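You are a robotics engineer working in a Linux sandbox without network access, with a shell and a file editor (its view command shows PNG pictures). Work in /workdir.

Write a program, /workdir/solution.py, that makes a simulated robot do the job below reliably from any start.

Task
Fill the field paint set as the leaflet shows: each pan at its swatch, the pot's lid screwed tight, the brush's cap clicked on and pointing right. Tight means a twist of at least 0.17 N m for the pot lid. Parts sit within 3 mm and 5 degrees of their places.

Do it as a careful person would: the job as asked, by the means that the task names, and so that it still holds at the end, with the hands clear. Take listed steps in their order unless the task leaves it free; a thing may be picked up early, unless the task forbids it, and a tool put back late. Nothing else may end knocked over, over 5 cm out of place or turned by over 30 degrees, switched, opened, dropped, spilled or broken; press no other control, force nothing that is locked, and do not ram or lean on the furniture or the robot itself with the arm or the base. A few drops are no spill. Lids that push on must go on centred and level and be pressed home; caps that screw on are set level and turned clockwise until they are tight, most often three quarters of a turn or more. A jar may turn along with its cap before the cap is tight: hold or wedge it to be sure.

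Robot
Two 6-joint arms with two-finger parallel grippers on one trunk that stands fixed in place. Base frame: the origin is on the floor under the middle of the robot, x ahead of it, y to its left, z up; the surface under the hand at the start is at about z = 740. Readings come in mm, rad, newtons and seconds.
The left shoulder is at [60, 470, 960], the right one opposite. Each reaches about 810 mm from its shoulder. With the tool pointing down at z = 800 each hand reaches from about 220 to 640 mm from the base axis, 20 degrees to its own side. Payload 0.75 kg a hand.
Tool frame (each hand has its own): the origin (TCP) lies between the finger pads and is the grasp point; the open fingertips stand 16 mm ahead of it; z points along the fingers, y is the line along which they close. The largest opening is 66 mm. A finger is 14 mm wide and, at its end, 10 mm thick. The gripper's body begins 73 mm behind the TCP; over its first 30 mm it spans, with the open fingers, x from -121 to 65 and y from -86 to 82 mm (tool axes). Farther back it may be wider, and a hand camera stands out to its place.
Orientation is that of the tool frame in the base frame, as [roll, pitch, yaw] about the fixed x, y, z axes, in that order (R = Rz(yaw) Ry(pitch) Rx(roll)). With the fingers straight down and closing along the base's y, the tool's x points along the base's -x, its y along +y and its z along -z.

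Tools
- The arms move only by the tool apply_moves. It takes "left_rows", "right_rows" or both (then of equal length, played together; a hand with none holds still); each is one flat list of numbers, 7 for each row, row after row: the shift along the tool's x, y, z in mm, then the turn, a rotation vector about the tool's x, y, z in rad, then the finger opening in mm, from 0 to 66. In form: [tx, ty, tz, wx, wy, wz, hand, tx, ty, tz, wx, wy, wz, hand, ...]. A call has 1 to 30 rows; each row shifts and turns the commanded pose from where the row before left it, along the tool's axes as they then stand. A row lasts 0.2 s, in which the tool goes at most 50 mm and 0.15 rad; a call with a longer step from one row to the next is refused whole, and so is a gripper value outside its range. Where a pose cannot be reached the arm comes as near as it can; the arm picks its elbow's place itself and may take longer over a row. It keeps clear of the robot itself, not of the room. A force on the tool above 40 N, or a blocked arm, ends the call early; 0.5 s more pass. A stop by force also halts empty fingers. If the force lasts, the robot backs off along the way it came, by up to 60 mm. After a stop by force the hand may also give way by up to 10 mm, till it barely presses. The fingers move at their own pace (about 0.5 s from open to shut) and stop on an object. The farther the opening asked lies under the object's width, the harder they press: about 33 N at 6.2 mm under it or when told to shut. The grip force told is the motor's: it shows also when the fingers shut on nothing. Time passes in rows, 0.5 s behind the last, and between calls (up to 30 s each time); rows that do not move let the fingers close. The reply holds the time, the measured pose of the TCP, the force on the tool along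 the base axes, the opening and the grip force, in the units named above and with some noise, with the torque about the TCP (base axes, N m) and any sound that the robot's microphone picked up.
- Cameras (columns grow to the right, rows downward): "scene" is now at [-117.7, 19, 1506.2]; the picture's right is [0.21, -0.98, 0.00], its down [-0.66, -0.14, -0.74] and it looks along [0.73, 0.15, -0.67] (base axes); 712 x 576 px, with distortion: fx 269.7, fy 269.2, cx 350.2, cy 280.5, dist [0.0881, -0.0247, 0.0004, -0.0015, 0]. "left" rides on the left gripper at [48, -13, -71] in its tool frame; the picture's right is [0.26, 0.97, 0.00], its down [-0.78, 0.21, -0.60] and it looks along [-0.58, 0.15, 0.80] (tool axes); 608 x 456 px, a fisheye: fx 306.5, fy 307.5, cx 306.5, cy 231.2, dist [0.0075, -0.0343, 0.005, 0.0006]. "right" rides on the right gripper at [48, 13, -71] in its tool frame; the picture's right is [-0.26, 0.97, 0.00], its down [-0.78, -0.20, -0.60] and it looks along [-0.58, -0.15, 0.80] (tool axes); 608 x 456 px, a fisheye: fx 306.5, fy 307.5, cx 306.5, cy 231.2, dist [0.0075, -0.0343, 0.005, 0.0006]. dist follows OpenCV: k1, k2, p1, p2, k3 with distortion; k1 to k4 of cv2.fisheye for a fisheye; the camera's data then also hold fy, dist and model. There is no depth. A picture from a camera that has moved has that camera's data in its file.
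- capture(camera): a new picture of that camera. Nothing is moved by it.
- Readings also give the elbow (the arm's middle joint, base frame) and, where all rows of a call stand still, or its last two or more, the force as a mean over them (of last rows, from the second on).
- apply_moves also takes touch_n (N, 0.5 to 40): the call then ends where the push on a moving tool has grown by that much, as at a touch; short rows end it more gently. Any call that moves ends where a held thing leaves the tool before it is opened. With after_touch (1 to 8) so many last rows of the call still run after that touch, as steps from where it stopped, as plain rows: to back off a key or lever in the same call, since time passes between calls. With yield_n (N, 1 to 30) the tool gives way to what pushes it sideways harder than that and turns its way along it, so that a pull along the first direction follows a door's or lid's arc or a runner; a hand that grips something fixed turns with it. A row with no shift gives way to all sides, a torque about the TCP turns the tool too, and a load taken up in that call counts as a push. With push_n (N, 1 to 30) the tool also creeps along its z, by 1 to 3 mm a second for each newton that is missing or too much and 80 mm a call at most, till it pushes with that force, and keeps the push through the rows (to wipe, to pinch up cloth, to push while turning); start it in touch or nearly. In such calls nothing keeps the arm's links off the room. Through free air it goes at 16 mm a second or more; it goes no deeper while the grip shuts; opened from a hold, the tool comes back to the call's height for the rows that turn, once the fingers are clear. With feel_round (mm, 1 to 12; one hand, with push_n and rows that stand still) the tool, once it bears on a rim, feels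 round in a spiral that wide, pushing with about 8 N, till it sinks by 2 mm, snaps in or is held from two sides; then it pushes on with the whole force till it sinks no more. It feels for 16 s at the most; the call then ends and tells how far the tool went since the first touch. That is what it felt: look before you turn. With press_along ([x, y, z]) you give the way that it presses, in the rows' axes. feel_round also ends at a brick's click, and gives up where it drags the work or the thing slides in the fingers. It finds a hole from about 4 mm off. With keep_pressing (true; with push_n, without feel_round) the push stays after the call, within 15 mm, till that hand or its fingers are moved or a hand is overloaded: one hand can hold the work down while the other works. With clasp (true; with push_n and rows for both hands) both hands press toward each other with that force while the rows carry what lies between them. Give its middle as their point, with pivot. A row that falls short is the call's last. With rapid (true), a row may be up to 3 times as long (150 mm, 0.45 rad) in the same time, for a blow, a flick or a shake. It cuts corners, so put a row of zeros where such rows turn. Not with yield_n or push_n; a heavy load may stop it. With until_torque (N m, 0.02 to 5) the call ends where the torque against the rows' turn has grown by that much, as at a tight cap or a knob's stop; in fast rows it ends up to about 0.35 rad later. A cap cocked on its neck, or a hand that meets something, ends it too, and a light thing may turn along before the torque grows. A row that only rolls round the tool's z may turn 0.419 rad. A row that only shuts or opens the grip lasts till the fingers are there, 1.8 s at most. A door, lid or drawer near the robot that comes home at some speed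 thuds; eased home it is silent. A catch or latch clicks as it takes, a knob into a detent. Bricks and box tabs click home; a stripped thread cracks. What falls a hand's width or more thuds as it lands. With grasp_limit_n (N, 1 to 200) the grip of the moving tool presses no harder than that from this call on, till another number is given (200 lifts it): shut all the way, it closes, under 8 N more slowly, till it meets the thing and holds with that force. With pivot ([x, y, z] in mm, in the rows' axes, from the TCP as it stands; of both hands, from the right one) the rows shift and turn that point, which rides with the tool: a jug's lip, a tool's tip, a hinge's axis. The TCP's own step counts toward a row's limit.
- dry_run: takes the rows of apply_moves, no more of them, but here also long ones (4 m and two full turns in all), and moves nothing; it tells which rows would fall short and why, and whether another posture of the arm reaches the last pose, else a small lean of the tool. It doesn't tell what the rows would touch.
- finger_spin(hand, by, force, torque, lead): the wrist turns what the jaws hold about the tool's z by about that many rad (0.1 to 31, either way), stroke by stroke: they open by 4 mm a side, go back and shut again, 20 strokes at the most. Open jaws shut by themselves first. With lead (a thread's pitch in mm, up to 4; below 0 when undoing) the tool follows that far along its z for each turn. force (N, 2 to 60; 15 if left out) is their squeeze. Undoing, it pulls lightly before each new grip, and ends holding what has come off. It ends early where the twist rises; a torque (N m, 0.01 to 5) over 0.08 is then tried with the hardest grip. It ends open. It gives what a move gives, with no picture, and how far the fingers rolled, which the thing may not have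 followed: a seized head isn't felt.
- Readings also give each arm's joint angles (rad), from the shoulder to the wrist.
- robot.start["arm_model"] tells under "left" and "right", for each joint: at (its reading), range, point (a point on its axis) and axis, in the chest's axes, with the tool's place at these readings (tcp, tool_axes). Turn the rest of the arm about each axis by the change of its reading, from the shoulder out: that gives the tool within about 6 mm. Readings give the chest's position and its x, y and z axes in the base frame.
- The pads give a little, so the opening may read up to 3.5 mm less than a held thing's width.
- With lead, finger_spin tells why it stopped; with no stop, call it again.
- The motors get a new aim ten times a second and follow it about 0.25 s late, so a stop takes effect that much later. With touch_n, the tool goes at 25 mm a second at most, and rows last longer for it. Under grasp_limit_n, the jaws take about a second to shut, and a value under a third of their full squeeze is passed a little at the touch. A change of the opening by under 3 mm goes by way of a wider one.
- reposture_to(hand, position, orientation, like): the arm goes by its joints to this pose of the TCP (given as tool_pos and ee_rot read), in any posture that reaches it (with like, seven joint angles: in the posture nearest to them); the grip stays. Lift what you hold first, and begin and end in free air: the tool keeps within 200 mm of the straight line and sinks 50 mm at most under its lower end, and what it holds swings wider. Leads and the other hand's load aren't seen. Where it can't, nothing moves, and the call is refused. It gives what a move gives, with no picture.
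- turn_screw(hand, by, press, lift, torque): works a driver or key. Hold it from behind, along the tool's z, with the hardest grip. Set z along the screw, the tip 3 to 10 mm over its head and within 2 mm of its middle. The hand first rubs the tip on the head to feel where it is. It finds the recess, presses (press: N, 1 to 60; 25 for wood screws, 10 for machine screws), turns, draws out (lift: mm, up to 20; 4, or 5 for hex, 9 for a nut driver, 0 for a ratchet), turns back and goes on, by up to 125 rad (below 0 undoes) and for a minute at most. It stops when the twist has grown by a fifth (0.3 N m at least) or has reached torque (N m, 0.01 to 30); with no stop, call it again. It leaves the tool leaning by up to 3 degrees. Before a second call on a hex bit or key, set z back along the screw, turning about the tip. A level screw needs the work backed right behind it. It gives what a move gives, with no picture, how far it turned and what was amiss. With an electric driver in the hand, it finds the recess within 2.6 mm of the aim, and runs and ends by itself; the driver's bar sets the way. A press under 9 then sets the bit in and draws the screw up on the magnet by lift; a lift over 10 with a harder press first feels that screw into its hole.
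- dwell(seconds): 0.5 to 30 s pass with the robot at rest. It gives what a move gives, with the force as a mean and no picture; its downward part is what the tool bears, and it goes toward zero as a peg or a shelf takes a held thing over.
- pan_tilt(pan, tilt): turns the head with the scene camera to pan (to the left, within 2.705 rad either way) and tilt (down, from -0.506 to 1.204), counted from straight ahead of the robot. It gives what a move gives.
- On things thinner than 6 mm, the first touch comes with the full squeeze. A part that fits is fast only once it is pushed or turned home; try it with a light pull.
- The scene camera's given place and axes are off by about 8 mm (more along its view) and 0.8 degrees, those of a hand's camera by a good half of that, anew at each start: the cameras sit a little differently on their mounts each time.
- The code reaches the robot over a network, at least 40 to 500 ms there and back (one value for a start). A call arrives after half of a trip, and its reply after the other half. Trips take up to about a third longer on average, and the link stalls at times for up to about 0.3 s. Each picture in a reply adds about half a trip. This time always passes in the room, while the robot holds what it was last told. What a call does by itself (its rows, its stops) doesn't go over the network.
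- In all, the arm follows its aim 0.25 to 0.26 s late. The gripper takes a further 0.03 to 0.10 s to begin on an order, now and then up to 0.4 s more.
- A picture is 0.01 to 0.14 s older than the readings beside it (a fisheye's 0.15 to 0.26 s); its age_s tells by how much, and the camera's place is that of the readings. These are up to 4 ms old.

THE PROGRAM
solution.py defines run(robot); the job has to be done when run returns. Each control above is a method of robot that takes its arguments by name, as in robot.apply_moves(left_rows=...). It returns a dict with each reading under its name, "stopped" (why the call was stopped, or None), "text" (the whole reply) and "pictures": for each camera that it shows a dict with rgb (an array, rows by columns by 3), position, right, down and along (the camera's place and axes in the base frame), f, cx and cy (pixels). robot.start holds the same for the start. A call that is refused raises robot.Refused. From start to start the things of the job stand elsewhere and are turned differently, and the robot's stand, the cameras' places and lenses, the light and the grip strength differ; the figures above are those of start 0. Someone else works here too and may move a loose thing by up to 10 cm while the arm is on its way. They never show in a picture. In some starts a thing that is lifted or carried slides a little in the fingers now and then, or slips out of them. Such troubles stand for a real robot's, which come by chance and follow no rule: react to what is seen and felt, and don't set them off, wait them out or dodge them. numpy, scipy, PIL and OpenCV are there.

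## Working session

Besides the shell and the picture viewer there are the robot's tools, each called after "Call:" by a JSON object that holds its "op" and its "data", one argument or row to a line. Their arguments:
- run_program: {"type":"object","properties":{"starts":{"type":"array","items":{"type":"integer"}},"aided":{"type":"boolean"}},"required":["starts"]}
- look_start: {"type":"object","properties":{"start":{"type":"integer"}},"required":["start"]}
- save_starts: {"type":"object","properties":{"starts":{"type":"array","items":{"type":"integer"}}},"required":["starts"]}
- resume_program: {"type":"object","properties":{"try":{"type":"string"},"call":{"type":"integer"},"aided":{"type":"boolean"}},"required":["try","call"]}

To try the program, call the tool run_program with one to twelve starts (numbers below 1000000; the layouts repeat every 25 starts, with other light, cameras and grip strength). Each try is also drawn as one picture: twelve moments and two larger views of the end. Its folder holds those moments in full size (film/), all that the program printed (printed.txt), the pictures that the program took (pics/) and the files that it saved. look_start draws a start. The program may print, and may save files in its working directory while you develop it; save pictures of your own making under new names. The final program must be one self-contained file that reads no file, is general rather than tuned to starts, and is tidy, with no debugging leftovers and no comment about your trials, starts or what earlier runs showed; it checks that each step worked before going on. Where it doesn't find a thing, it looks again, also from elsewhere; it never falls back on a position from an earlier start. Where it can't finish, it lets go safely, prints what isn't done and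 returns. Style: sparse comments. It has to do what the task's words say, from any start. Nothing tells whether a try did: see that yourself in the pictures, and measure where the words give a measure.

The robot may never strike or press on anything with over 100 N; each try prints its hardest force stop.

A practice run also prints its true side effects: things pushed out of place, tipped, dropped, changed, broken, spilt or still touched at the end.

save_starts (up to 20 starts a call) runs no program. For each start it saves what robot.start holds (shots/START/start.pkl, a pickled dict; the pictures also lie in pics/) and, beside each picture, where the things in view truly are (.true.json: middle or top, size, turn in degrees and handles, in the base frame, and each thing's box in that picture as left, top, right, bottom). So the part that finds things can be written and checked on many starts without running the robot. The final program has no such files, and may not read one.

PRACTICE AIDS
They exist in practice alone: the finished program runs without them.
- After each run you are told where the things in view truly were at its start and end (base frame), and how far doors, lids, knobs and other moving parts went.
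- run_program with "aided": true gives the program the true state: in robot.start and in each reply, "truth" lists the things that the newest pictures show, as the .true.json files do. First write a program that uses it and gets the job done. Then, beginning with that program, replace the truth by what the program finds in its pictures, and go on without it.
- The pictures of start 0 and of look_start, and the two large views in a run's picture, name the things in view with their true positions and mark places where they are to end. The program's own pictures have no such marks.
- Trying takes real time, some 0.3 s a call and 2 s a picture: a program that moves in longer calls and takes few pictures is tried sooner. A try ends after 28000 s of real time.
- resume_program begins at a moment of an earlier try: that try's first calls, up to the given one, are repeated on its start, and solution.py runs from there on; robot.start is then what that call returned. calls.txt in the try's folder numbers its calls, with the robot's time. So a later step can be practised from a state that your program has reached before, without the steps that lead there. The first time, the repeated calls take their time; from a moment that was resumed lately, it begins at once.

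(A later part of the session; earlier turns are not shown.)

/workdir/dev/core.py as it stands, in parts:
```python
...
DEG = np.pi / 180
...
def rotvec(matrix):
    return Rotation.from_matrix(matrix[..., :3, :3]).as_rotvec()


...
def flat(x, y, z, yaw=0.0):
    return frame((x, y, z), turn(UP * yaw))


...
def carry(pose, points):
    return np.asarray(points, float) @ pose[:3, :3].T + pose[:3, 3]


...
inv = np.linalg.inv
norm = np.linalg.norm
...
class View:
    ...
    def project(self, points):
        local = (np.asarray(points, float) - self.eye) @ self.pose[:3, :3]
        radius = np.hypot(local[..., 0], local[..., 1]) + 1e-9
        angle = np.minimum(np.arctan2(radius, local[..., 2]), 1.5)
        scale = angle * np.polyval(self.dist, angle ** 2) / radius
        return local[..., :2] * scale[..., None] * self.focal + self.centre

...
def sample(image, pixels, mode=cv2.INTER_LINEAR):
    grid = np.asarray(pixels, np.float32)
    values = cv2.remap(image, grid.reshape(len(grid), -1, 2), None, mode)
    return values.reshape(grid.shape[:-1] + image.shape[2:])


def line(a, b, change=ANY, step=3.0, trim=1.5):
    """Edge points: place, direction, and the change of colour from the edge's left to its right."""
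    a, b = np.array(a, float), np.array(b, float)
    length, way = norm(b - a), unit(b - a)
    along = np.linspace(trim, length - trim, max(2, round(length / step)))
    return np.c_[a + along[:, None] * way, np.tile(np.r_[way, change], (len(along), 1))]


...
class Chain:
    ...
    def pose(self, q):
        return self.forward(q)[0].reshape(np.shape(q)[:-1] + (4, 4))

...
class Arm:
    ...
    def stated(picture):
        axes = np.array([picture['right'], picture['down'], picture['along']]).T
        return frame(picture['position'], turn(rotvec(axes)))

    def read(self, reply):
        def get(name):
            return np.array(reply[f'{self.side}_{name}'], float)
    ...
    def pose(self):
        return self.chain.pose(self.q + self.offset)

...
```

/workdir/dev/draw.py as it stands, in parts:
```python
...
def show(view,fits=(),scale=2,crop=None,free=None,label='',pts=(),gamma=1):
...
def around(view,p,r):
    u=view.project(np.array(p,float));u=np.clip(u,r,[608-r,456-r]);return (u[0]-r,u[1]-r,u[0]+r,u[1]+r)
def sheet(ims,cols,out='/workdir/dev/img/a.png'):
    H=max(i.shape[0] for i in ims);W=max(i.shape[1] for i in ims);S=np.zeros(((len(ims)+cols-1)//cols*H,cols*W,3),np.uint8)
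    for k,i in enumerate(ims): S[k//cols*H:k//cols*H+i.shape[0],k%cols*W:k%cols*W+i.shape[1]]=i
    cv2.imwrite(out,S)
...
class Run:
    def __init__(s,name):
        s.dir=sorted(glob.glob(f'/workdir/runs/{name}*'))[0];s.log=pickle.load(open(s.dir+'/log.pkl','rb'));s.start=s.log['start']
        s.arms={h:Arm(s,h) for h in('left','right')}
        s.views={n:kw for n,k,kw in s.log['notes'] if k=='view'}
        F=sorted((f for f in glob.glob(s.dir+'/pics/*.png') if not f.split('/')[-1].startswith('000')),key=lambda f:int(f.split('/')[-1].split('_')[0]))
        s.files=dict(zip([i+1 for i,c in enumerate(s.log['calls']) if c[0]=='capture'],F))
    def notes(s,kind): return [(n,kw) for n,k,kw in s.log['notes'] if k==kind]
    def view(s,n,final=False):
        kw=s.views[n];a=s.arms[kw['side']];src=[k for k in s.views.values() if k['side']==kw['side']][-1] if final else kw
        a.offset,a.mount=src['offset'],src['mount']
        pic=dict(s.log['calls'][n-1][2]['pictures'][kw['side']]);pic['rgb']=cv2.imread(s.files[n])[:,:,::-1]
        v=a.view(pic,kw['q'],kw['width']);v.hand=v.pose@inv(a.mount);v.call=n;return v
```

Call:
{"op": "run_program", "data": {
  "starts": [0,3,4,8,13,15,16,22],
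  "aided": true
}}

```text
start 0: the program ran to its end; ended at 114 s after 68 calls; force stops 0; side effects: none; picture: runs/013_start0/film.png
truly, at the start (base frame, mm): paint set base middle [390.0, 81.0, 760.0], turned -94.0 degrees; yellow full pan middle [587.0, 93.0, 757.0], turned -85.0 degrees; orange full pan middle [525.0, -21.0, 757.0], turned 112.0 degrees; red full pan middle [590.0, 145.0, 757.0], turned -108.0 degrees; pink full pan middle [502.0, -98.0, 757.0], turned -4.0 degrees; purple full pan middle [531.0, 30.0, 757.0], turned -77.0 degrees; blue full pan middle [574.0, -99.0, 757.0], turned 111.0 degrees; teal full pan middle [551.0, 202.0, 757.0], turned -117.0 degrees; green full pan middle [597.0, 5.0, 757.0], turned -91.0 degrees; brown full pan middle [524.0, 123.0, 757.0], turned -90.0 degrees; mixing plate middle [375.0, 401.0, 753.0], turned 130.0 degrees; grey eraser middle [576.0, -49.0, 758.0], turned -95.0 degrees; water pot middle [373.0, -153.0, 771.0], turned 171.0 degrees; pocket brush middle [390.0, 241.0, 765.0], turned -94.0 degrees; pot lid middle [457.0, -166.0, 757.0], turned 62.0 degrees; brush cap middle [389.0, 306.0, 765.0], turned -94.0 degrees
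truly, at the end (base frame, mm): paint set base middle [390.0, 81.0, 760.0], turned -94.0 degrees; yellow full pan middle [587.0, 93.0, 757.0], turned -85.0 degrees; orange full pan middle [525.0, -21.0, 757.0], turned 112.0 degrees; red full pan middle [590.0, 145.0, 757.0], turned -108.0 degrees; pink full pan middle [502.0, -98.0, 757.0], turned -4.0 degrees; purple full pan middle [531.0, 30.0, 757.0], turned -77.0 degrees; blue full pan middle [574.0, -99.0, 757.0], turned 111.0 degrees; teal full pan middle [551.0, 202.0, 757.0], turned -117.0 degrees; green full pan middle [597.0, 5.0, 757.0], turned -91.0 degrees; brown full pan middle [524.0, 123.0, 757.0], turned -90.0 degrees; mixing plate middle [375.0, 401.0, 753.0], turned 130.0 degrees; grey eraser middle [576.0, -49.0, 758.0], turned -95.0 degrees; water pot middle [373.0, -153.0, 771.0], turned 171.0 degrees; pocket brush middle [390.0, 241.0, 765.0], turned -94.0 degrees; pot lid middle [457.0, -166.0, 757.0], turned 62.0 degrees; brush cap middle [389.0, 306.0, 765.0], turned -94.0 degrees

start 3: the program ran to its end; ended at 104 s after 58 calls; force stops 0; side effects: none; picture: runs/013_start3/film.png
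truly, at the start (base frame, mm): paint set base middle [384.0, -23.0, 760.0], turned -92.0 degrees; yellow full pan middle [579.0, 32.0, 757.0], turned -21.0 degrees; orange full pan middle [508.0, -126.0, 757.0], turned 1.0 degrees; red full pan middle [577.0, 94.0, 757.0], turned 132.0 degrees; pink full pan middle [550.0, -160.0, 757.0], turned -24.0 degrees; purple full pan middle [515.0, -51.0, 757.0], turned -167.0 degrees; blue full pan middle [576.0, -109.0, 757.0], turned -106.0 degrees; teal full pan middle [495.0, 115.0, 757.0], turned 179.0 degrees; green full pan middle [578.0, -57.0, 757.0], turned -88.0 degrees; brown full pan middle [531.0, 12.0, 757.0], turned 119.0 degrees; mixing plate middle [484.0, 262.0, 756.0], turned 34.0 degrees; grey eraser middle [538.0, -306.0, 758.0], turned -22.0 degrees; water pot middle [317.0, -202.0, 771.0], turned -8.0 degrees; pocket brush middle [379.0, 137.0, 765.0], turned -92.0 degrees; pot lid middle [385.0, -192.0, 757.0], turned -2.0 degrees; brush cap middle [375.0, 202.0, 765.0], turned -92.0 degrees
truly, at the end (base frame, mm): paint set base middle [384.0, -23.0, 760.0], turned -92.0 degrees; yellow full pan middle [579.0, 32.0, 757.0], turned -21.0 degrees; orange full pan middle [508.0, -126.0, 757.0], turned 1.0 degrees; red full pan middle [577.0, 94.0, 757.0], turned 132.0 degrees; pink full pan middle [550.0, -160.0, 757.0], turned -24.0 degrees; purple full pan middle [515.0, -51.0, 757.0], turned -167.0 degrees; blue full pan middle [576.0, -109.0, 757.0], turned -106.0 degrees; teal full pan middle [495.0, 115.0, 757.0], turned 179.0 degrees; green full pan middle [578.0, -57.0, 757.0], turned -88.0 degrees; brown full pan middle [531.0, 12.0, 757.0], turned 119.0 degrees; mixing plate middle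 [484.0, 262.0, 756.0], turned 34.0 degrees; grey eraser middle [538.0, -306.0, 758.0], turned -22.0 degrees; water pot middle [317.0, -202.0, 771.0], turned -8.0 degrees; pocket brush middle [379.0, 137.0, 765.0], turned -92.0 degrees; pot lid middle [385.0, -192.0, 757.0], turned -2.0 degrees; brush cap middle [375.0, 202.0, 765.0], turned -92.0 degrees

start 4: the program ran to its end; ended at 115 s after 58 calls; force stops 0; side effects: none; picture: runs/013_start4/film.png
truly, at the start (base frame, mm): paint set base middle [349.0, -88.0, 760.0], turned 94.0 degrees; yellow full pan middle [573.0, -9.0, 757.0], turned -79.0 degrees; orange full pan middle [511.0, -89.0, 757.0], turned -79.0 degrees; red full pan middle [556.0, 91.0, 757.0], turned 83.0 degrees; pink full pan middle [517.0, -213.0, 757.0], turned -70.0 degrees; purple full pan middle [509.0, -37.0, 757.0], turned -102.0 degrees; blue full pan middle [533.0, -144.0, 757.0], turned -72.0 degrees; teal full pan middle [459.0, 98.0, 757.0], turned 79.0 degrees; green full pan middle [575.0, -61.0, 757.0], turned -84.0 degrees; brown full pan middle [508.0, 14.0, 757.0], turned -84.0 degrees; mixing plate middle [417.0, 259.0, 755.0], turned 145.0 degrees; grey eraser middle [575.0, 45.0, 758.0], turned -163.0 degrees; water pot middle [350.0, -279.0, 771.0], turned -38.0 degrees; pocket brush middle [362.0, 117.0, 765.0], turned -88.0 degrees; pot lid middle [451.0, -240.0, 757.0], turned -88.0 degrees; brush cap middle [354.0, 182.0, 765.0], turned -88.0 degrees
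truly, at the end (base frame, mm): paint set base middle [349.0, -88.0, 760.0], turned 94.0 degrees; yellow full pan middle [573.0, -9.0, 757.0], turned -79.0 degrees; orange full pan middle [511.0, -89.0, 757.0], turned -79.0 degrees; red full pan middle [556.0, 91.0, 757.0], turned 83.0 degrees; pink full pan middle [517.0, -213.0, 757.0], turned -70.0 degrees; purple full pan middle [509.0, -37.0, 757.0], turned -102.0 degrees; blue full pan middle [533.0, -144.0, 757.0], turned -72.0 degrees; teal full pan middle [459.0, 98.0, 757.0], turned 79.0 degrees; green full pan middle [575.0, -61.0, 757.0], turned -84.0 degrees; brown full pan middle [508.0, 14.0, 757.0], turned -84.0 degrees; mixing plate middle [417.0, 259.0, 755.0], turned 145.0 degrees; grey eraser middle [575.0, 45.0, 758.0], turned -163.0 degrees; water pot middle [350.0, -279.0, 771.0], turned -38.0 degrees; pocket brush middle [362.0, 117.0, 765.0], turned -88.0 degrees; pot lid middle [451.0, -240.0, 757.0], turned -88.0 degrees; brush cap middle [354.0, 182.0, 765.0], turned -88.0 degrees

start 8: the program ran to its end; ended at 117 s after 68 calls; force stops 0; side effects: none; picture: runs/013_start8/film.png
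truly, at the start (base frame, mm): paint set base middle [340.0, -60.0, 760.0], turned -90.0 degrees; yellow full pan middle [535.0, -34.0, 757.0], turned -81.0 degrees; orange full pan middle [470.0, -112.0, 757.0], turned -81.0 degrees; red full pan middle [564.0, 18.0, 757.0], turned 141.0 degrees; pink full pan middle [501.0, -156.0, 757.0], turned -65.0 degrees; purple full pan middle [456.0, -53.0, 757.0], turned -25.0 degrees; blue full pan middle [535.0, -219.0, 757.0], turned 91.0 degrees; teal full pan middle [457.0, 51.0, 757.0], turned -41.0 degrees; green full pan middle [551.0, -80.0, 757.0], turned -34.0 degrees; brown full pan middle [470.0, -8.0, 757.0], turned -86.0 degrees; mixing plate middle [434.0, 242.0, 753.0], turned -170.0 degrees; grey eraser middle [369.0, -349.0, 755.0], turned 45.0 degrees; water pot middle [282.0, -253.0, 771.0], turned -8.0 degrees; pocket brush middle [328.0, 99.0, 765.0], turned -90.0 degrees; pot lid middle [441.0, -278.0, 757.0], turned 2.0 degrees; brush cap middle [322.0, 164.0, 765.0], turned -90.0 degrees
truly, at the end (base frame, mm): paint set base middle [340.0, -60.0, 760.0], turned -90.0 degrees; yellow full pan middle [535.0, -34.0, 757.0], turned -81.0 degrees; orange full pan middle [470.0, -112.0, 757.0], turned -81.0 degrees; red full pan middle [564.0, 18.0, 757.0], turned 141.0 degrees; pink full pan middle [501.0, -156.0, 757.0], turned -65.0 degrees; purple full pan middle [456.0, -53.0, 757.0], turned -25.0 degrees; blue full pan middle [535.0, -219.0, 757.0], turned 91.0 degrees; teal full pan middle [457.0, 51.0, 757.0], turned -41.0 degrees; green full pan middle [551.0, -80.0, 757.0], turned -34.0 degrees; brown full pan middle [470.0, -8.0, 757.0], turned -86.0 degrees; mixing plate middle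 [434.0, 242.0, 753.0], turned -170.0 degrees; grey eraser middle [369.0, -349.0, 755.0], turned 45.0 degrees; water pot middle [282.0, -253.0, 771.0], turned -8.0 degrees; pocket brush middle [328.0, 99.0, 765.0], turned -90.0 degrees; pot lid middle [441.0, -278.0, 757.0], turned 2.0 degrees; brush cap middle [322.0, 164.0, 765.0], turned -90.0 degrees

start 13: the program ran to its end; ended at 143 s after 69 calls; force stops 0; side effects: none; picture: runs/013_start13/film.png
truly, at the start (base frame, mm): paint set base middle [340.0, -60.0, 760.0], turned -90.0 degrees; yellow full pan middle [519.0, -36.0, 757.0], turned -75.0 degrees; orange full pan middle [470.0, -112.0, 757.0], turned -81.0 degrees; red full pan middle [545.0, 16.0, 757.0], turned -24.0 degrees; pink full pan middle [470.0, -164.0, 757.0], turned -86.0 degrees; purple full pan middle [470.0, -60.0, 757.0], turned -104.0 degrees; blue full pan middle [499.0, -213.0, 757.0], turned 56.0 degrees; teal full pan middle [470.0, 44.0, 757.0], turned -81.0 degrees; green full pan middle [535.0, -86.0, 757.0], turned -86.0 degrees; brown full pan middle [470.0, -8.0, 757.0], turned -86.0 degrees; mixing plate middle [411.0, 168.0, 758.0], turned -45.0 degrees; grey eraser middle [521.0, -361.0, 747.0], turned 172.0 degrees; water pot middle [347.0, -272.0, 771.0], turned 81.0 degrees; pocket brush middle [328.0, 99.0, 765.0], turned -90.0 degrees; pot lid middle [455.0, -286.0, 757.0], turned -106.0 degrees; brush cap middle [322.0, 164.0, 765.0], turned -90.0 degrees
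truly, at the end (base frame, mm): paint set base middle [340.0, -60.0, 760.0], turned -90.0 degrees; yellow full pan middle [519.0, -36.0, 757.0], turned -75.0 degrees; orange full pan middle [470.0, -112.0, 757.0], turned -81.0 degrees; red full pan middle [545.0, 16.0, 757.0], turned -24.0 degrees; pink full pan middle [470.0, -164.0, 757.0], turned -86.0 degrees; purple full pan middle [470.0, -60.0, 757.0], turned -104.0 degrees; blue full pan middle [499.0, -213.0, 757.0], turned 56.0 degrees; teal full pan middle [470.0, 44.0, 757.0], turned -81.0 degrees; green full pan middle [535.0, -86.0, 757.0], turned -86.0 degrees; brown full pan middle [470.0, -8.0, 757.0], turned -86.0 degrees; mixing plate middle [411.0, 168.0, 758.0], turned -45.0 degrees; grey eraser middle [521.0, -361.0, 747.0], turned 172.0 degrees; water pot middle [347.0, -272.0, 771.0], turned 81.0 degrees; pocket brush middle [328.0, 99.0, 765.0], turned -90.0 degrees; pot lid middle [455.0, -286.0, 757.0], turned -106.0 degrees; brush cap middle [322.0, 164.0, 765.0], turned -90.0 degrees

start 15: the program ran to its end; ended at 131 s after 68 calls; force stops 0; side effects: none; picture: runs/013_start15/film.png
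truly, at the start (base frame, mm): paint set base middle [391.0, -34.0, 760.0], turned -94.0 degrees; yellow full pan middle [605.0, -40.0, 757.0], turned -159.0 degrees; orange full pan middle [516.0, -95.0, 757.0], turned -85.0 degrees; red full pan middle [591.0, 30.0, 757.0], turned -108.0 degrees; pink full pan middle [513.0, -147.0, 757.0], turned -90.0 degrees; purple full pan middle [533.0, -42.0, 757.0], turned -149.0 degrees; blue full pan middle [554.0, -186.0, 757.0], turned 153.0 degrees; teal full pan middle [528.0, 61.0, 757.0], turned -85.0 degrees; green full pan middle [564.0, -131.0, 757.0], turned 106.0 degrees; brown full pan middle [524.0, 9.0, 757.0], turned -90.0 degrees; mixing plate middle [562.0, 228.0, 758.0], turned 90.0 degrees; grey eraser middle [438.0, -334.0, 752.0], turned 100.0 degrees; water pot middle [394.0, -191.0, 771.0], turned -168.0 degrees; pocket brush middle [390.0, 126.0, 765.0], turned -94.0 degrees; pot lid middle [473.0, -200.0, 757.0], turned 82.0 degrees; brush cap middle [389.0, 191.0, 765.0], turned -94.0 degrees
truly, at the end (base frame, mm): paint set base middle [391.0, -34.0, 760.0], turned -94.0 degrees; yellow full pan middle [605.0, -40.0, 757.0], turned -159.0 degrees; orange full pan middle [516.0, -95.0, 757.0], turned -85.0 degrees; red full pan middle [591.0, 30.0, 757.0], turned -108.0 degrees; pink full pan middle [513.0, -147.0, 757.0], turned -90.0 degrees; purple full pan middle [533.0, -42.0, 757.0], turned -149.0 degrees; blue full pan middle [554.0, -186.0, 757.0], turned 153.0 degrees; teal full pan middle [528.0, 61.0, 757.0], turned -85.0 degrees; green full pan middle [564.0, -131.0, 757.0], turned 106.0 degrees; brown full pan middle [524.0, 9.0, 757.0], turned -90.0 degrees; mixing plate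 middle [562.0, 228.0, 758.0], turned 90.0 degrees; grey eraser middle [438.0, -334.0, 752.0], turned 100.0 degrees; water pot middle [394.0, -191.0, 771.0], turned -168.0 degrees; pocket brush middle [390.0, 126.0, 765.0], turned -94.0 degrees; pot lid middle [473.0, -200.0, 757.0], turned 82.0 degrees; brush cap middle [389.0, 191.0, 765.0], turned -94.0 degrees

start 16: the program ran to its end; ended at 106 s after 53 calls; force stops 0; side effects: none; picture: runs/013_start16/film.png
truly, at the start (base frame, mm): paint set base middle [390.0, -10.0, 760.0], turned -90.0 degrees; yellow full pan middle [585.0, 16.0, 757.0], turned -81.0 degrees; orange full pan middle [514.0, -91.0, 757.0], turned -160.0 degrees; red full pan middle [585.0, 68.0, 757.0], turned -104.0 degrees; pink full pan middle [550.0, -144.0, 757.0], turned -165.0 degrees; purple full pan middle [520.0, -10.0, 757.0], turned -104.0 degrees; blue full pan middle [593.0, -194.0, 757.0], turned -22.0 degrees; teal full pan middle [506.0, 78.0, 757.0], turned -91.0 degrees; green full pan middle [572.0, -77.0, 757.0], turned -152.0 degrees; brown full pan middle [520.0, 42.0, 757.0], turned -86.0 degrees; mixing plate middle [452.0, 261.0, 758.0], turned 110.0 degrees; grey eraser middle [282.0, -223.0, 755.0], turned 107.0 degrees; water pot middle [347.0, -252.0, 771.0], turned 85.0 degrees; pocket brush middle [378.0, 149.0, 765.0], turned -90.0 degrees; pot lid middle [461.0, -259.0, 757.0], turned 118.0 degrees; brush cap middle [372.0, 214.0, 765.0], turned -90.0 degrees
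truly, at the end (base frame, mm): paint set base middle [390.0, -10.0, 760.0], turned -90.0 degrees; yellow full pan middle [585.0, 16.0, 757.0], turned -81.0 degrees; orange full pan middle [514.0, -91.0, 757.0], turned -160.0 degrees; red full pan middle [585.0, 68.0, 757.0], turned -104.0 degrees; pink full pan middle [550.0, -144.0, 757.0], turned -165.0 degrees; purple full pan middle [520.0, -10.0, 757.0], turned -104.0 degrees; blue full pan middle [593.0, -194.0, 757.0], turned -22.0 degrees; teal full pan middle [506.0, 78.0, 757.0], turned -91.0 degrees; green full pan middle [572.0, -77.0, 757.0], turned -152.0 degrees; brown full pan middle [520.0, 42.0, 757.0], turned -86.0 degrees; mixing plate middle [452.0, 261.0, 758.0], turned 110.0 degrees; grey eraser middle [282.0, -223.0, 755.0], turned 107.0 degrees; water pot middle [347.0, -252.0, 771.0], turned 85.0 degrees; pocket brush middle [378.0, 149.0, 765.0], turned -90.0 degrees; pot lid middle [461.0, -259.0, 757.0], turned 118.0 degrees; brush cap middle [372.0, 214.0, 765.0], turned -90.0 degrees

start 22: the program ran to its end; ended at 110 s after 62 calls; force stops 0; side effects: none; picture: runs/013_start22/film.png
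truly, at the start (base frame, mm): paint set base middle [385.0, -24.0, 760.0], turned -90.0 degrees; yellow full pan middle [609.0, -48.0, 757.0], turned -164.0 degrees; orange full pan middle [515.0, -76.0, 757.0], turned -81.0 degrees; red full pan middle [580.0, 54.0, 757.0], turned -104.0 degrees; pink full pan middle [505.0, -172.0, 757.0], turned 61.0 degrees; purple full pan middle [504.0, -16.0, 757.0], turned -83.0 degrees; blue full pan middle [581.0, -201.0, 757.0], turned 179.0 degrees; teal full pan middle [515.0, 80.0, 757.0], turned -81.0 degrees; green full pan middle [601.0, -97.0, 757.0], turned -83.0 degrees; brown full pan middle [515.0, 28.0, 757.0], turned -86.0 degrees; mixing plate middle [495.0, 248.0, 758.0], turned -141.0 degrees; grey eraser middle [611.0, -301.0, 758.0], turned -43.0 degrees; water pot middle [302.0, -225.0, 771.0], turned -71.0 degrees; pocket brush middle [373.0, 136.0, 765.0], turned -90.0 degrees; pot lid middle [450.0, -224.0, 757.0], turned -90.0 degrees; brush cap middle [367.0, 201.0, 765.0], turned -90.0 degrees
truly, at the end (base frame, mm): paint set base middle [385.0, -24.0, 760.0], turned -90.0 degrees; yellow full pan middle [609.0, -48.0, 757.0], turned -164.0 degrees; orange full pan middle [515.0, -76.0, 757.0], turned -81.0 degrees; red full pan middle [580.0, 54.0, 757.0], turned -104.0 degrees; pink full pan middle [505.0, -172.0, 757.0], turned 61.0 degrees; purple full pan middle [504.0, -16.0, 757.0], turned -83.0 degrees; blue full pan middle [581.0, -201.0, 757.0], turned 179.0 degrees; teal full pan middle [515.0, 80.0, 757.0], turned -81.0 degrees; green full pan middle [601.0, -97.0, 757.0], turned -83.0 degrees; brown full pan middle [515.0, 28.0, 757.0], turned -86.0 degrees; mixing plate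 middle [495.0, 248.0, 758.0], turned -141.0 degrees; grey eraser middle [611.0, -301.0, 758.0], turned -43.0 degrees; water pot middle [302.0, -225.0, 771.0], turned -71.0 degrees; pocket brush middle [373.0, 136.0, 765.0], turned -90.0 degrees; pot lid middle [450.0, -224.0, 757.0], turned -90.0 degrees; brush cap middle [367.0, 201.0, 765.0], turned -90.0 degrees
```

```bash
cd /workdir/dev; grep -h -E "calib|cannot|Trace|fingers" ../runs/013_*/log.txt | cut -c1-130 | head -50; cat > v2.py <<'E'
from draw import *
import sys
names=sys.argv[1].split(',');ims=[]
for s in (0,3,4,8,13,15,16,22):
    R=Run(f'013_start{s}');T=R.notes('truth')[0][1]['T']
    for n,kw in R.notes('what'):
        if kw['name'] in names:
            v=R.view(n,True);r=int(sys.argv[2])
            ims.append(show(v,scale=float(sys.argv[3]),crop=around(v,T[kw['name']]['centre'],r),label=f'{s} {n}',pts=[T[kw['name']]['centre']]))
sheet(ims,int(sys.argv[4]))
E
python v2.py "mixing plate" 125 1.4 4
```

```text
 16   40s fingers 1.00 [-0.54  0.2  -2.46]
 16   45s calib 5 [-0.   -0.21  0.33 -2.18  0.93 -0.73] 0.98
 52  120s fingers 1.00 [  5.23   1.16 -12.15]
 52  125s calib 10 [ 2.21  0.27 -0.14 -4.43 -1.53 -0.11] 2.57
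 20   48s fingers 1.00 [-4.82  3.18  3.02]
 20   52s calib 5 [-0.    0.06  0.09 -3.72  1.65 -1.  ] 1.30
 53  137s fingers 0.99 [ 8.43 -2.94 -3.59]
 53  142s calib 10 [-0.49 -0.16 -0.39  2.72  0.84  0.35] 1.76
 16   41s fingers 1.00 [5.45 3.07 3.3 ]
 16   46s calib 5 [ 0.   -0.47  0.5   1.38 -1.2   3.23] 1.55
 52  128s fingers 1.00 [-1.08 -2.09 -1.7 ]
 52  134s calib 10 [ 0.52  0.03  0.2  -2.48  0.38  0.03] 1.56
 11   31s fingers 1.00 [6.24 0.17 3.75]
 11   37s calib 5 [ 0.   -0.45  0.27 -0.44 -3.08  2.22] 1.60
 37  102s fingers 1.00 [ 4.49  0.28 -0.22]
 37  106s calib 10 [-1.51 -0.39  0.06  2.86 -0.34 -1.56] 1.76
 16   39s fingers 0.99 [ 1.28 -3.55 -0.49]
 16   43s calib 5 [ 0.   -0.31  0.36 -0.32 -0.43 -1.36] 1.14
 46  112s fingers 1.00 [ 2.83 -7.99  2.15]
 46  115s calib 10 [-0.05 -0.02 -0.01 -0.39  0.63 -1.46] 1.37
 16   38s fingers 1.00 [ 7.   -3.32 -6.7 ]
 16   46s calib 5 [-0.    0.19 -0.05 -4.04 -0.69  4.35] 1.52
 42  107s fingers 1.00 [-2.93 -2.39  3.29]
 42  113s calib 10 [-0.99 -0.21  0.37  1.69  1.36  1.12] 2.09
 11   30s fingers 1.00 [ 6.48  1.94 -0.99]
 11   35s calib 4 [ 0.    0.11 -0.41  2.68 -2.92  3.75] 1.31
 42  110s fingers 1.00 [ 5.12  4.52 -1.55]
 42  116s calib 9 [-2.12 -0.34  0.03  2.75  0.59 -0.59] 2.47
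 16   37s fingers 1.00 [-0.88 -0.29  7.28]
 16   40s calib 5 [ 0.   -0.58  1.61 -0.06 -0.63  0.94] 2.02
 52  125s fingers 1.00 [ 1.34  6.43 -2.89]
 52  129s calib 10 [-0.19  0.11 -0.56  1.48 -0.14  1.19] 1.98
```

View /workdir/dev/img/a.png

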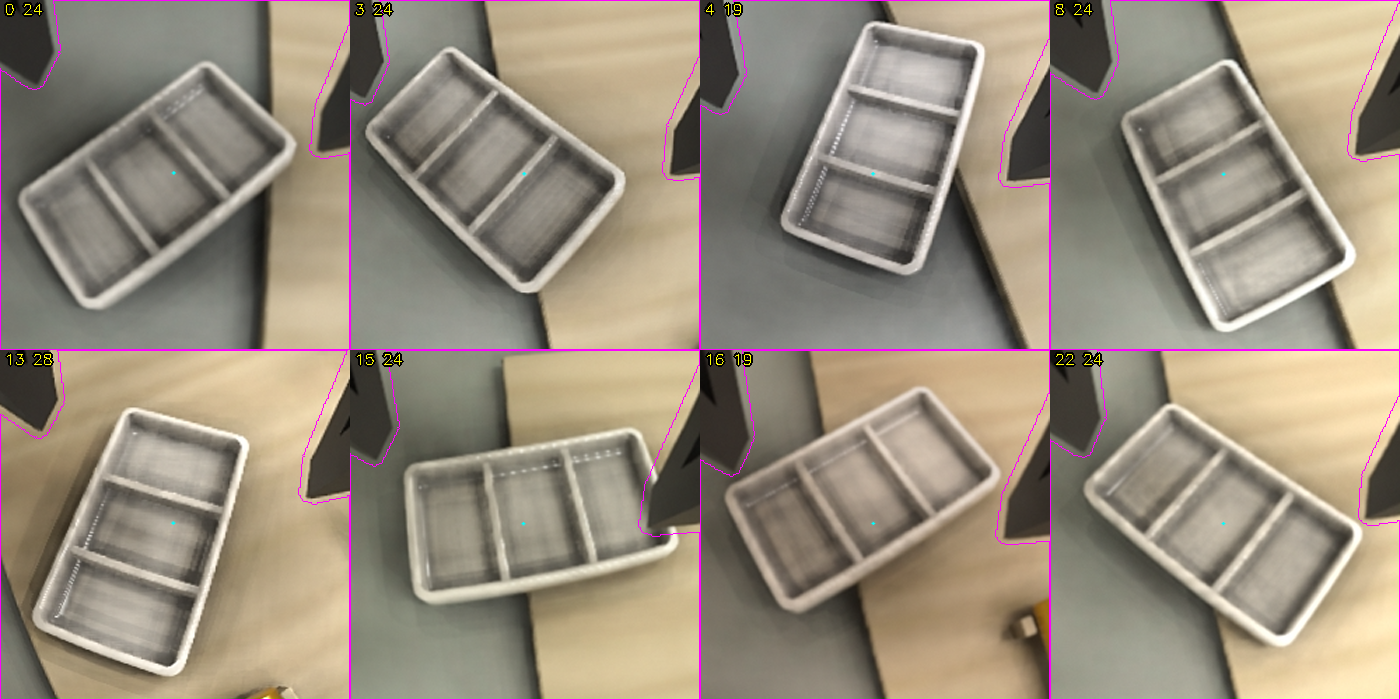

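```bash
cd /workdir/dev; python v2.py "grey eraser,water pot,pot lid" 80 1.4 6
```

```text
(no output)
```

View /workdir/dev/img/a.png

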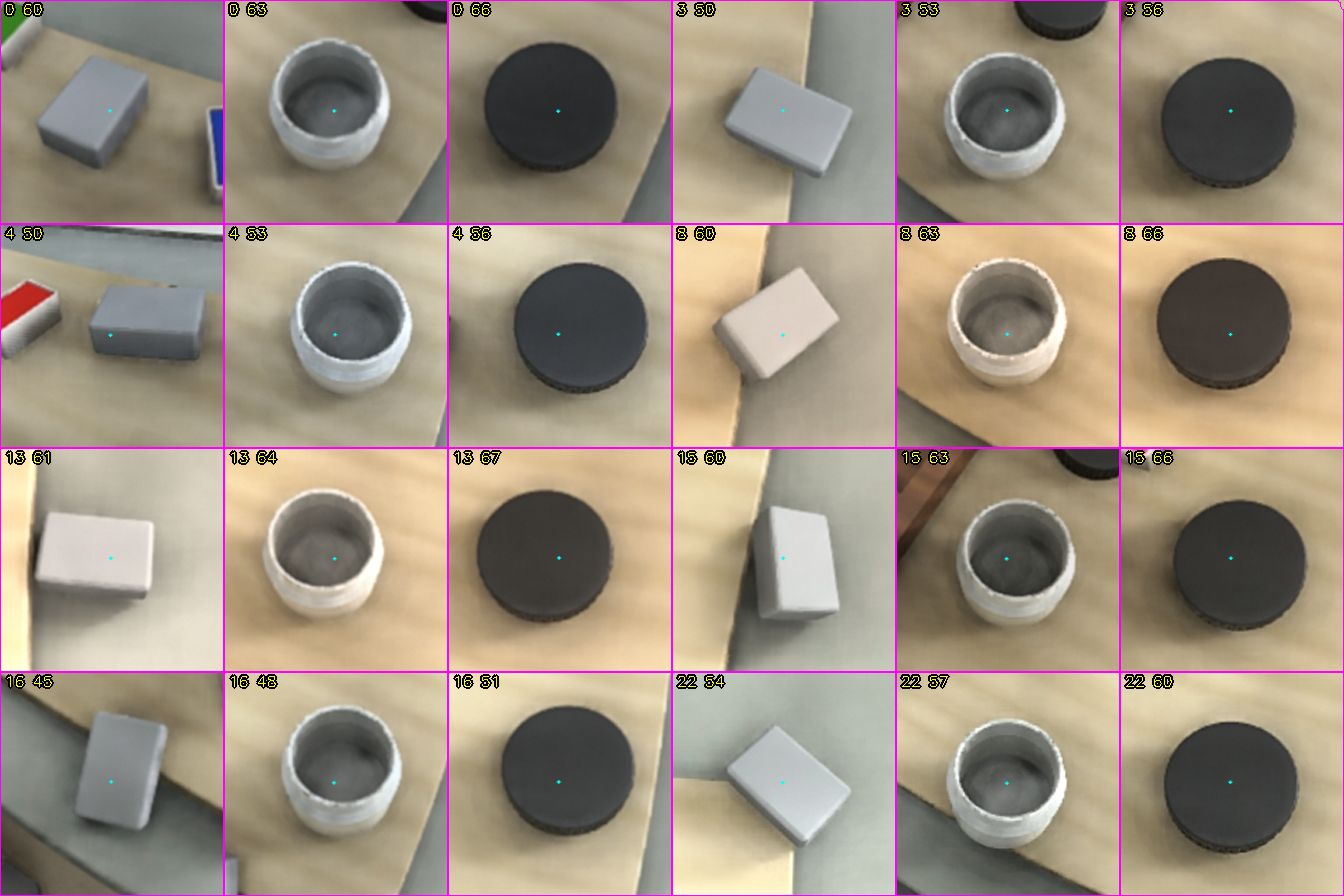

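```bash
cd /workdir/dev; cat > v3.py <<'E'
from draw import *
ims=[]
for s,nm in ((0,'pocket brush'),(13,'pocket brush'),(3,'brush cap'),(4,'brush cap')):
    R=Run(f'013_start{s}');T=R.notes('truth')[0][1]['T']
    for n,kw in R.notes('what'):
        if kw['name']==nm:
            v=R.view(n,True)
            ims.append(show(v,scale=1.15,label=f'{s} {n}',pts=[T[kw['name']]['centre']]))
sheet(ims,2)
E
python v3.py
```

```text
Traceback (most recent call last):
  File "/workdir/dev/v3.py", line 7, in <module>
    v=R.view(n,True)
  File "/workdir/dev/draw.py", line 40, in view
    pic=dict(s.log['calls'][n-1][2]['pictures'][kw['side']]);pic['rgb']=cv2.imread(s.files[n])[:,:,::-1]
             ~~~~~~~~~~~~~~~~~~~~~~~~~~~~~~~~~~^^^^^^^^^^^^
KeyError: 'left'
```

```bash
cd /workdir/dev; sed -i "s/v=R.view(n,True)/v=R.view(n,True) if n in R.views else print(s,n,R.log['calls'][n-1][0])/" v3.py; python - <<'E'
from draw import *
R=Run('013_start0')
print([(n,kw['name']) for n,kw in R.notes('what')]); print([(i+1,c[0][:5]) for i,c in enumerate(R.log['calls'])][16:40])
E
grep -v calib ../runs/013_start0/log.txt | cut -c1-150 | head -20
```

```text
[(18, 'survey'), (20, 'survey'), (22, 'survey'), (24, 'mixing plate'), (32, 'pocket brush'), (40, 'brush cap'), (54, 'survey'), (56, 'survey'), (58, 'survey'), (60, 'grey eraser'), (63, 'water pot'), (66, 'pot lid')]
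[(17, 'apply'), (18, 'captu'), (19, 'apply'), (20, 'captu'), (21, 'apply'), (22, 'captu'), (23, 'apply'), (24, 'captu'), (25, 'apply'), (26, 'apply'), (27, 'captu'), (28, 'dwell'), (29, 'captu'), (30, 'dwell'), (31, 'captu'), (32, 'dwell'), (33, 'apply'), (34, 'apply'), (35, 'captu'), (36, 'dwell'), (37, 'captu'), (38, 'dwell'), (39, 'captu'), (40, 'dwell')]
 16   40s fingers 1.00 [-0.54  0.2  -2.46]
 16   45s base [389.9   86.71 768.76] -93.64
 52  120s fingers 1.00 [  5.23   1.16 -12.15]
 52  125s base [387.86  83.57 768.75] -93.60
 68  160s end
```

```bash
cd /workdir/dev; python - <<'E'
from draw import *
R=Run('013_start0')
a=R.arms['left']
for i,c in enumerate(R.log['calls'][:41]):
    if c[0]!='capture': a.read(c[2]); last=c[2]
    else:
        p=c[2]['pictures']['left'];m=inv(a.chain.pose(a.q))@a.stated(p)
        print(i+1,m[:3,3],rotvec(m@inv(a.stated_mount))/DEG,a.q.round(2),p.get('age_s'),a.pose[:3,3])
E
```

```text
3 [ 43.9  -13.22 -86.72] [ 0.04  0.03 -0.04] [ 0.97  0.59  1.1   0.    1.47 -0.  ] 0.248 [348.65  50.45 926.33]
5 [ 45.29 -14.19 -87.02] [-0.09 -0.01  0.03] [ 1.05  0.59  1.29 -0.24  1.33  1.14] 0.226 [346.06  71.97 874.21]
7 [ 44.29 -12.03 -86.33] [ 0.1  -0.02 -0.01] [ 0.63  0.55  1.37  0.32  1.27 -1.23] 0.253 [410.25 135.9  872.9 ]
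9 [ 44.3  -12.11 -86.22] [ 0.06 -0.05 -0.01] [ 0.63  0.55  1.37  0.32  1.27 -1.23] 0.238 [410.65 135.8  873.1 ]
11 [ 44.4  -11.81 -86.4 ] [ 0.16 -0.07 -0.  ] [ 0.63  0.55  1.37  0.32  1.27 -1.23] 0.232 [410.99 135.69 872.99]
14 [ 44.64 -13.24 -85.93] [ 0.    0.05 -0.06] [ 0.86  0.29  1.99  0.01  0.42 -0.02] 0.238 [359.03 122.01 836.51]
16 [ 44.2  -13.25 -86.65] [ 0.04  0.09 -0.03] [0.7  0.57 1.38 0.28 1.24 0.1 ] 0.231 [390.34 116.42 861.62]
18 [ 44.5  -13.52 -86.47] [ 0.03  0.08 -0.07] [0.69 0.79 0.86 0.04 1.34 0.01] 0.235 [504.56  89.75 890.5 ]
20 [ 44.32 -13.67 -86.47] [-0.    0.11 -0.03] [0.44 0.47 1.4  0.04 1.25 0.01] 0.248 [488.95 259.92 895.35]
22 [ 44.41 -13.53 -86.68] [ 0.04  0.11 -0.07] [0.65 0.06 2.01 0.04 1.05 0.02] 0.248 [329.47 256.06 895.65]
24 [ 44.37 -14.08 -86.81] [-0.02  0.06  0.01] [0.22 0.22 2.18 0.04 0.73 0.01] 0.241 [378.53 392.6  804.76]
27 [ 43.99 -12.12 -86.53] [ 0.06 -0.01  0.06] [ 0.61  0.4   1.85  0.04  0.88 -1.01] 0.23 [391.4  233.82 810.12]
29 [ 43.97 -12.22 -86.43] [ 0.03 -0.02 -0.04] [ 0.61  0.4   1.85  0.04  0.88 -1.02] 0.255 [391.6  233.52 810.32]
31 [ 43.97 -12.08 -86.36] [ 0.13 -0.03 -0.02] [ 0.61  0.4   1.85  0.04  0.88 -1.01] 0.246 [391.83 233.32 810.52]
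35 [ 44.06 -12.21 -86.3 ] [ 0.   -0.    0.07] [ 0.47  0.3   2.    0.04  0.82 -1.15] 0.256 [391.01 297.38 812.41]
37 [ 43.96 -12.06 -86.42] [ 0.1  -0.01  0.06] [ 0.47  0.3   2.    0.04  0.81 -1.15] 0.247 [390.94 297.58 812.41]
39 [ 43.96 -12.16 -86.42] [ 0.09 -0.02  0.05] [ 0.47  0.3   2.    0.04  0.81 -1.15] 0.228 [390.94 297.68 812.51]
```

```bash
cd /workdir/dev; python - <<'E'
from draw import *
for s in (0,3,4,8,13,15,16,22):
  R=Run(f'013_start{s}');out=[]
  for h in('left','right'):
    a=R.arms[h];D=[];A=[]
    for i,c in enumerate(R.log['calls']):
      if c[0]!='capture': a.read(c[2])
      elif h in c[2]['pictures']:
        p=c[2]['pictures'][h];D.append(p['position']-carry(a.chain.pose(a.q),(45.3,-13 if h=='left' else 13,-87.5)));A.append(norm(rotvec(inv(a.chain.pose(a.q))@a.stated(p)@inv(a.stated_mount)))/DEG)
    out+=[np.mean(D,0),np.abs(D-np.mean(D,0)).max(0),round(max(A),2)]
  print(s,*out)
E
sed -i 's/v=R.view(n,True) if.*/v=R.view(n if R.log["calls"][n-1][0]=="capture" else n-1,True)/' v3.py
python - <<'E'
import re
s=open('/workdir/dev/draw.py').read()
s=s.replace("s.views={n:kw for n,k,kw in s.log['notes'] if k=='view'}","s.views={n-(s.log['calls'][n-1][0]!='capture'):kw for n,k,kw in s.log['notes'] if k=='view'}")
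open('/workdir/dev/draw.py','w').write(s)
E
python v3.py
```

```text
0 [ 0.64 -1.24 -0.95] [0.5  0.34 0.3 ] 0.17 [-0.18 -0.8  -0.26] [0.31 0.34 0.4 ] 0.15
3 [ 0.78 -0.6  -0.77] [0.44 0.29 0.32] 0.16 [ 0.23 -0.71 -0.22] [0.29 0.39 0.45] 0.2
4 [-0.29  1.46 -0.92] [0.23 0.37 0.37] 0.16 [ 0.32  0.47 -0.19] [0.34 0.24 0.25] 0.12
8 [-1.21  0.73 -1.08] [0.46 0.48 0.35] 0.16 [-0.3   0.51 -0.25] [0.28 0.32 0.29] 0.17
13 [ 1.36  0.94 -1.01] [0.38 0.46 0.31] 0.17 [ 0.82 -0.25 -0.17] [0.37 0.33 0.31] 0.16
15 [-1.12  0.13 -0.89] [0.37 0.32 0.54] 0.11 [-0.41  0.28 -0.33] [0.39 0.27 0.24] 0.15
16 [-0.9 -0.1 -0.8] [0.51 0.48 0.33] 0.15 [-0.32 -0.03 -0.16] [0.4  0.44 0.26] 0.19
22 [ 1.49  0.37 -0.95] [0.48 0.67 0.47] 0.23 [ 0.64 -0.6  -0.22] [0.26 0.23 0.32] 0.19
```

View /workdir/dev/img/a.png

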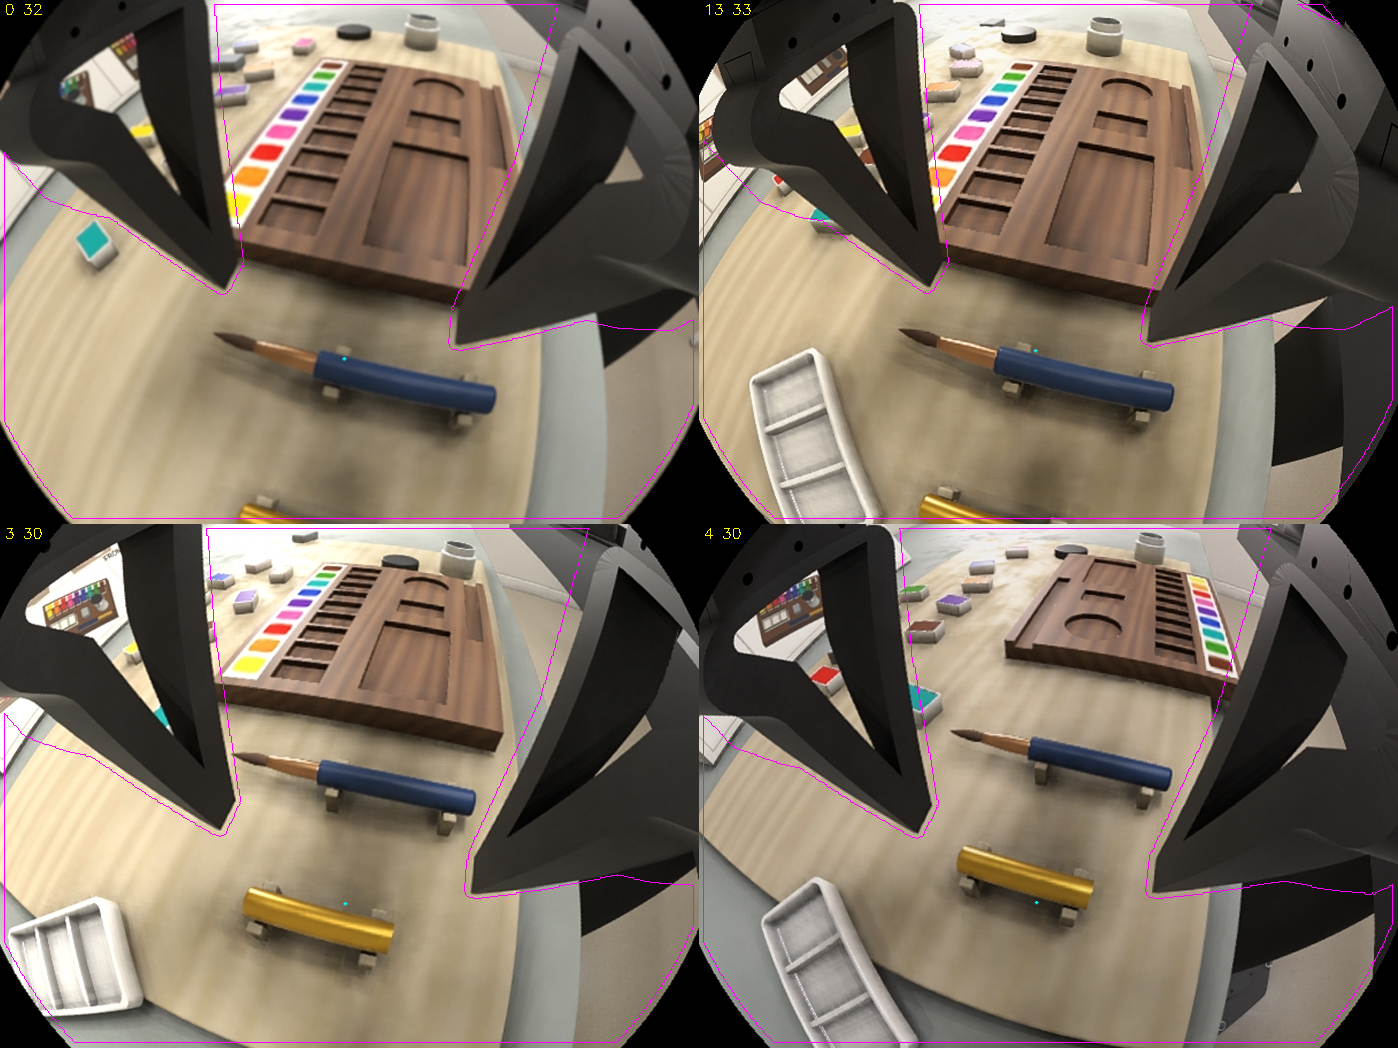

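```bash
cd /workdir/runs; for d in 013_*; do echo $d $(stat -c %y $d/log.txt | cut -c12-19) $(tail -1 $d/log.txt); done; cd ../dev; cat > v4.py <<'E'
from draw import *
def ortho(v,pose,w,h,s=6):
    X,Y=np.meshgrid(np.arange(-w*s,w*s)/s,-np.arange(-h*s,h*s)/s)
    im=sample(v.image,v.project(carry(pose,np.stack([X,Y,0*X],-1))),cv2.INTER_CUBIC).clip(0,255).astype(np.uint8)[:,:,::-1].copy()
    for x in range(-w//10*10,w,10): cv2.line(im,((x+w)*s,0),((x+w)*s,8 if x else 20),(0,0,255),1)
    for y in range(-h//10*10,h,10): cv2.line(im,(0,(y+h)*s),(8 if y else 20,(y+h)*s),(0,0,255),1)
    return im
if __name__=='__main__':
  ims=[]
  for s,nm,z,w,h in ((13,'mixing plate',765,60,45),(3,'pocket brush',765,75,20),(3,'brush cap',765,45,20),(4,'brush cap',765,45,20)):
    R=Run(f'013_start{s}');T=R.notes('truth')[0][1]['T']
    for n,kw in R.notes('what'):
        if kw['name']==nm:
            v=R.view(n if n in R.views else n-1,True);t=T[nm]
            ims.append(ortho(v,flat(*t['centre'][:2],z,(t['yaw']+(0 if 'plate' in nm else 90))*DEG),w,h,8))
  W=1280;S=np.zeros((720+320+320,W,3),np.uint8);S[:720,:960]=ims[0];S[720:1040,:1200]=ims[1];S[1040:,:640]=ims[2][:,40:680];S[1040:,640:]=ims[3][:,40:680]
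  cv2.imwrite('img/a.png',S)
E
python v4.py
```

```text
013_start0 08:31:29 68 160s end
013_start13 08:31:29 69 182s end
013_start15 08:31:38 68 170s end
013_start16 08:30:49 53 142s end
013_start22 08:31:18 62 151s end
013_start3 08:31:13 58 146s end
013_start4 08:31:03 58 155s end
013_start8 08:31:11 68 164s end
```

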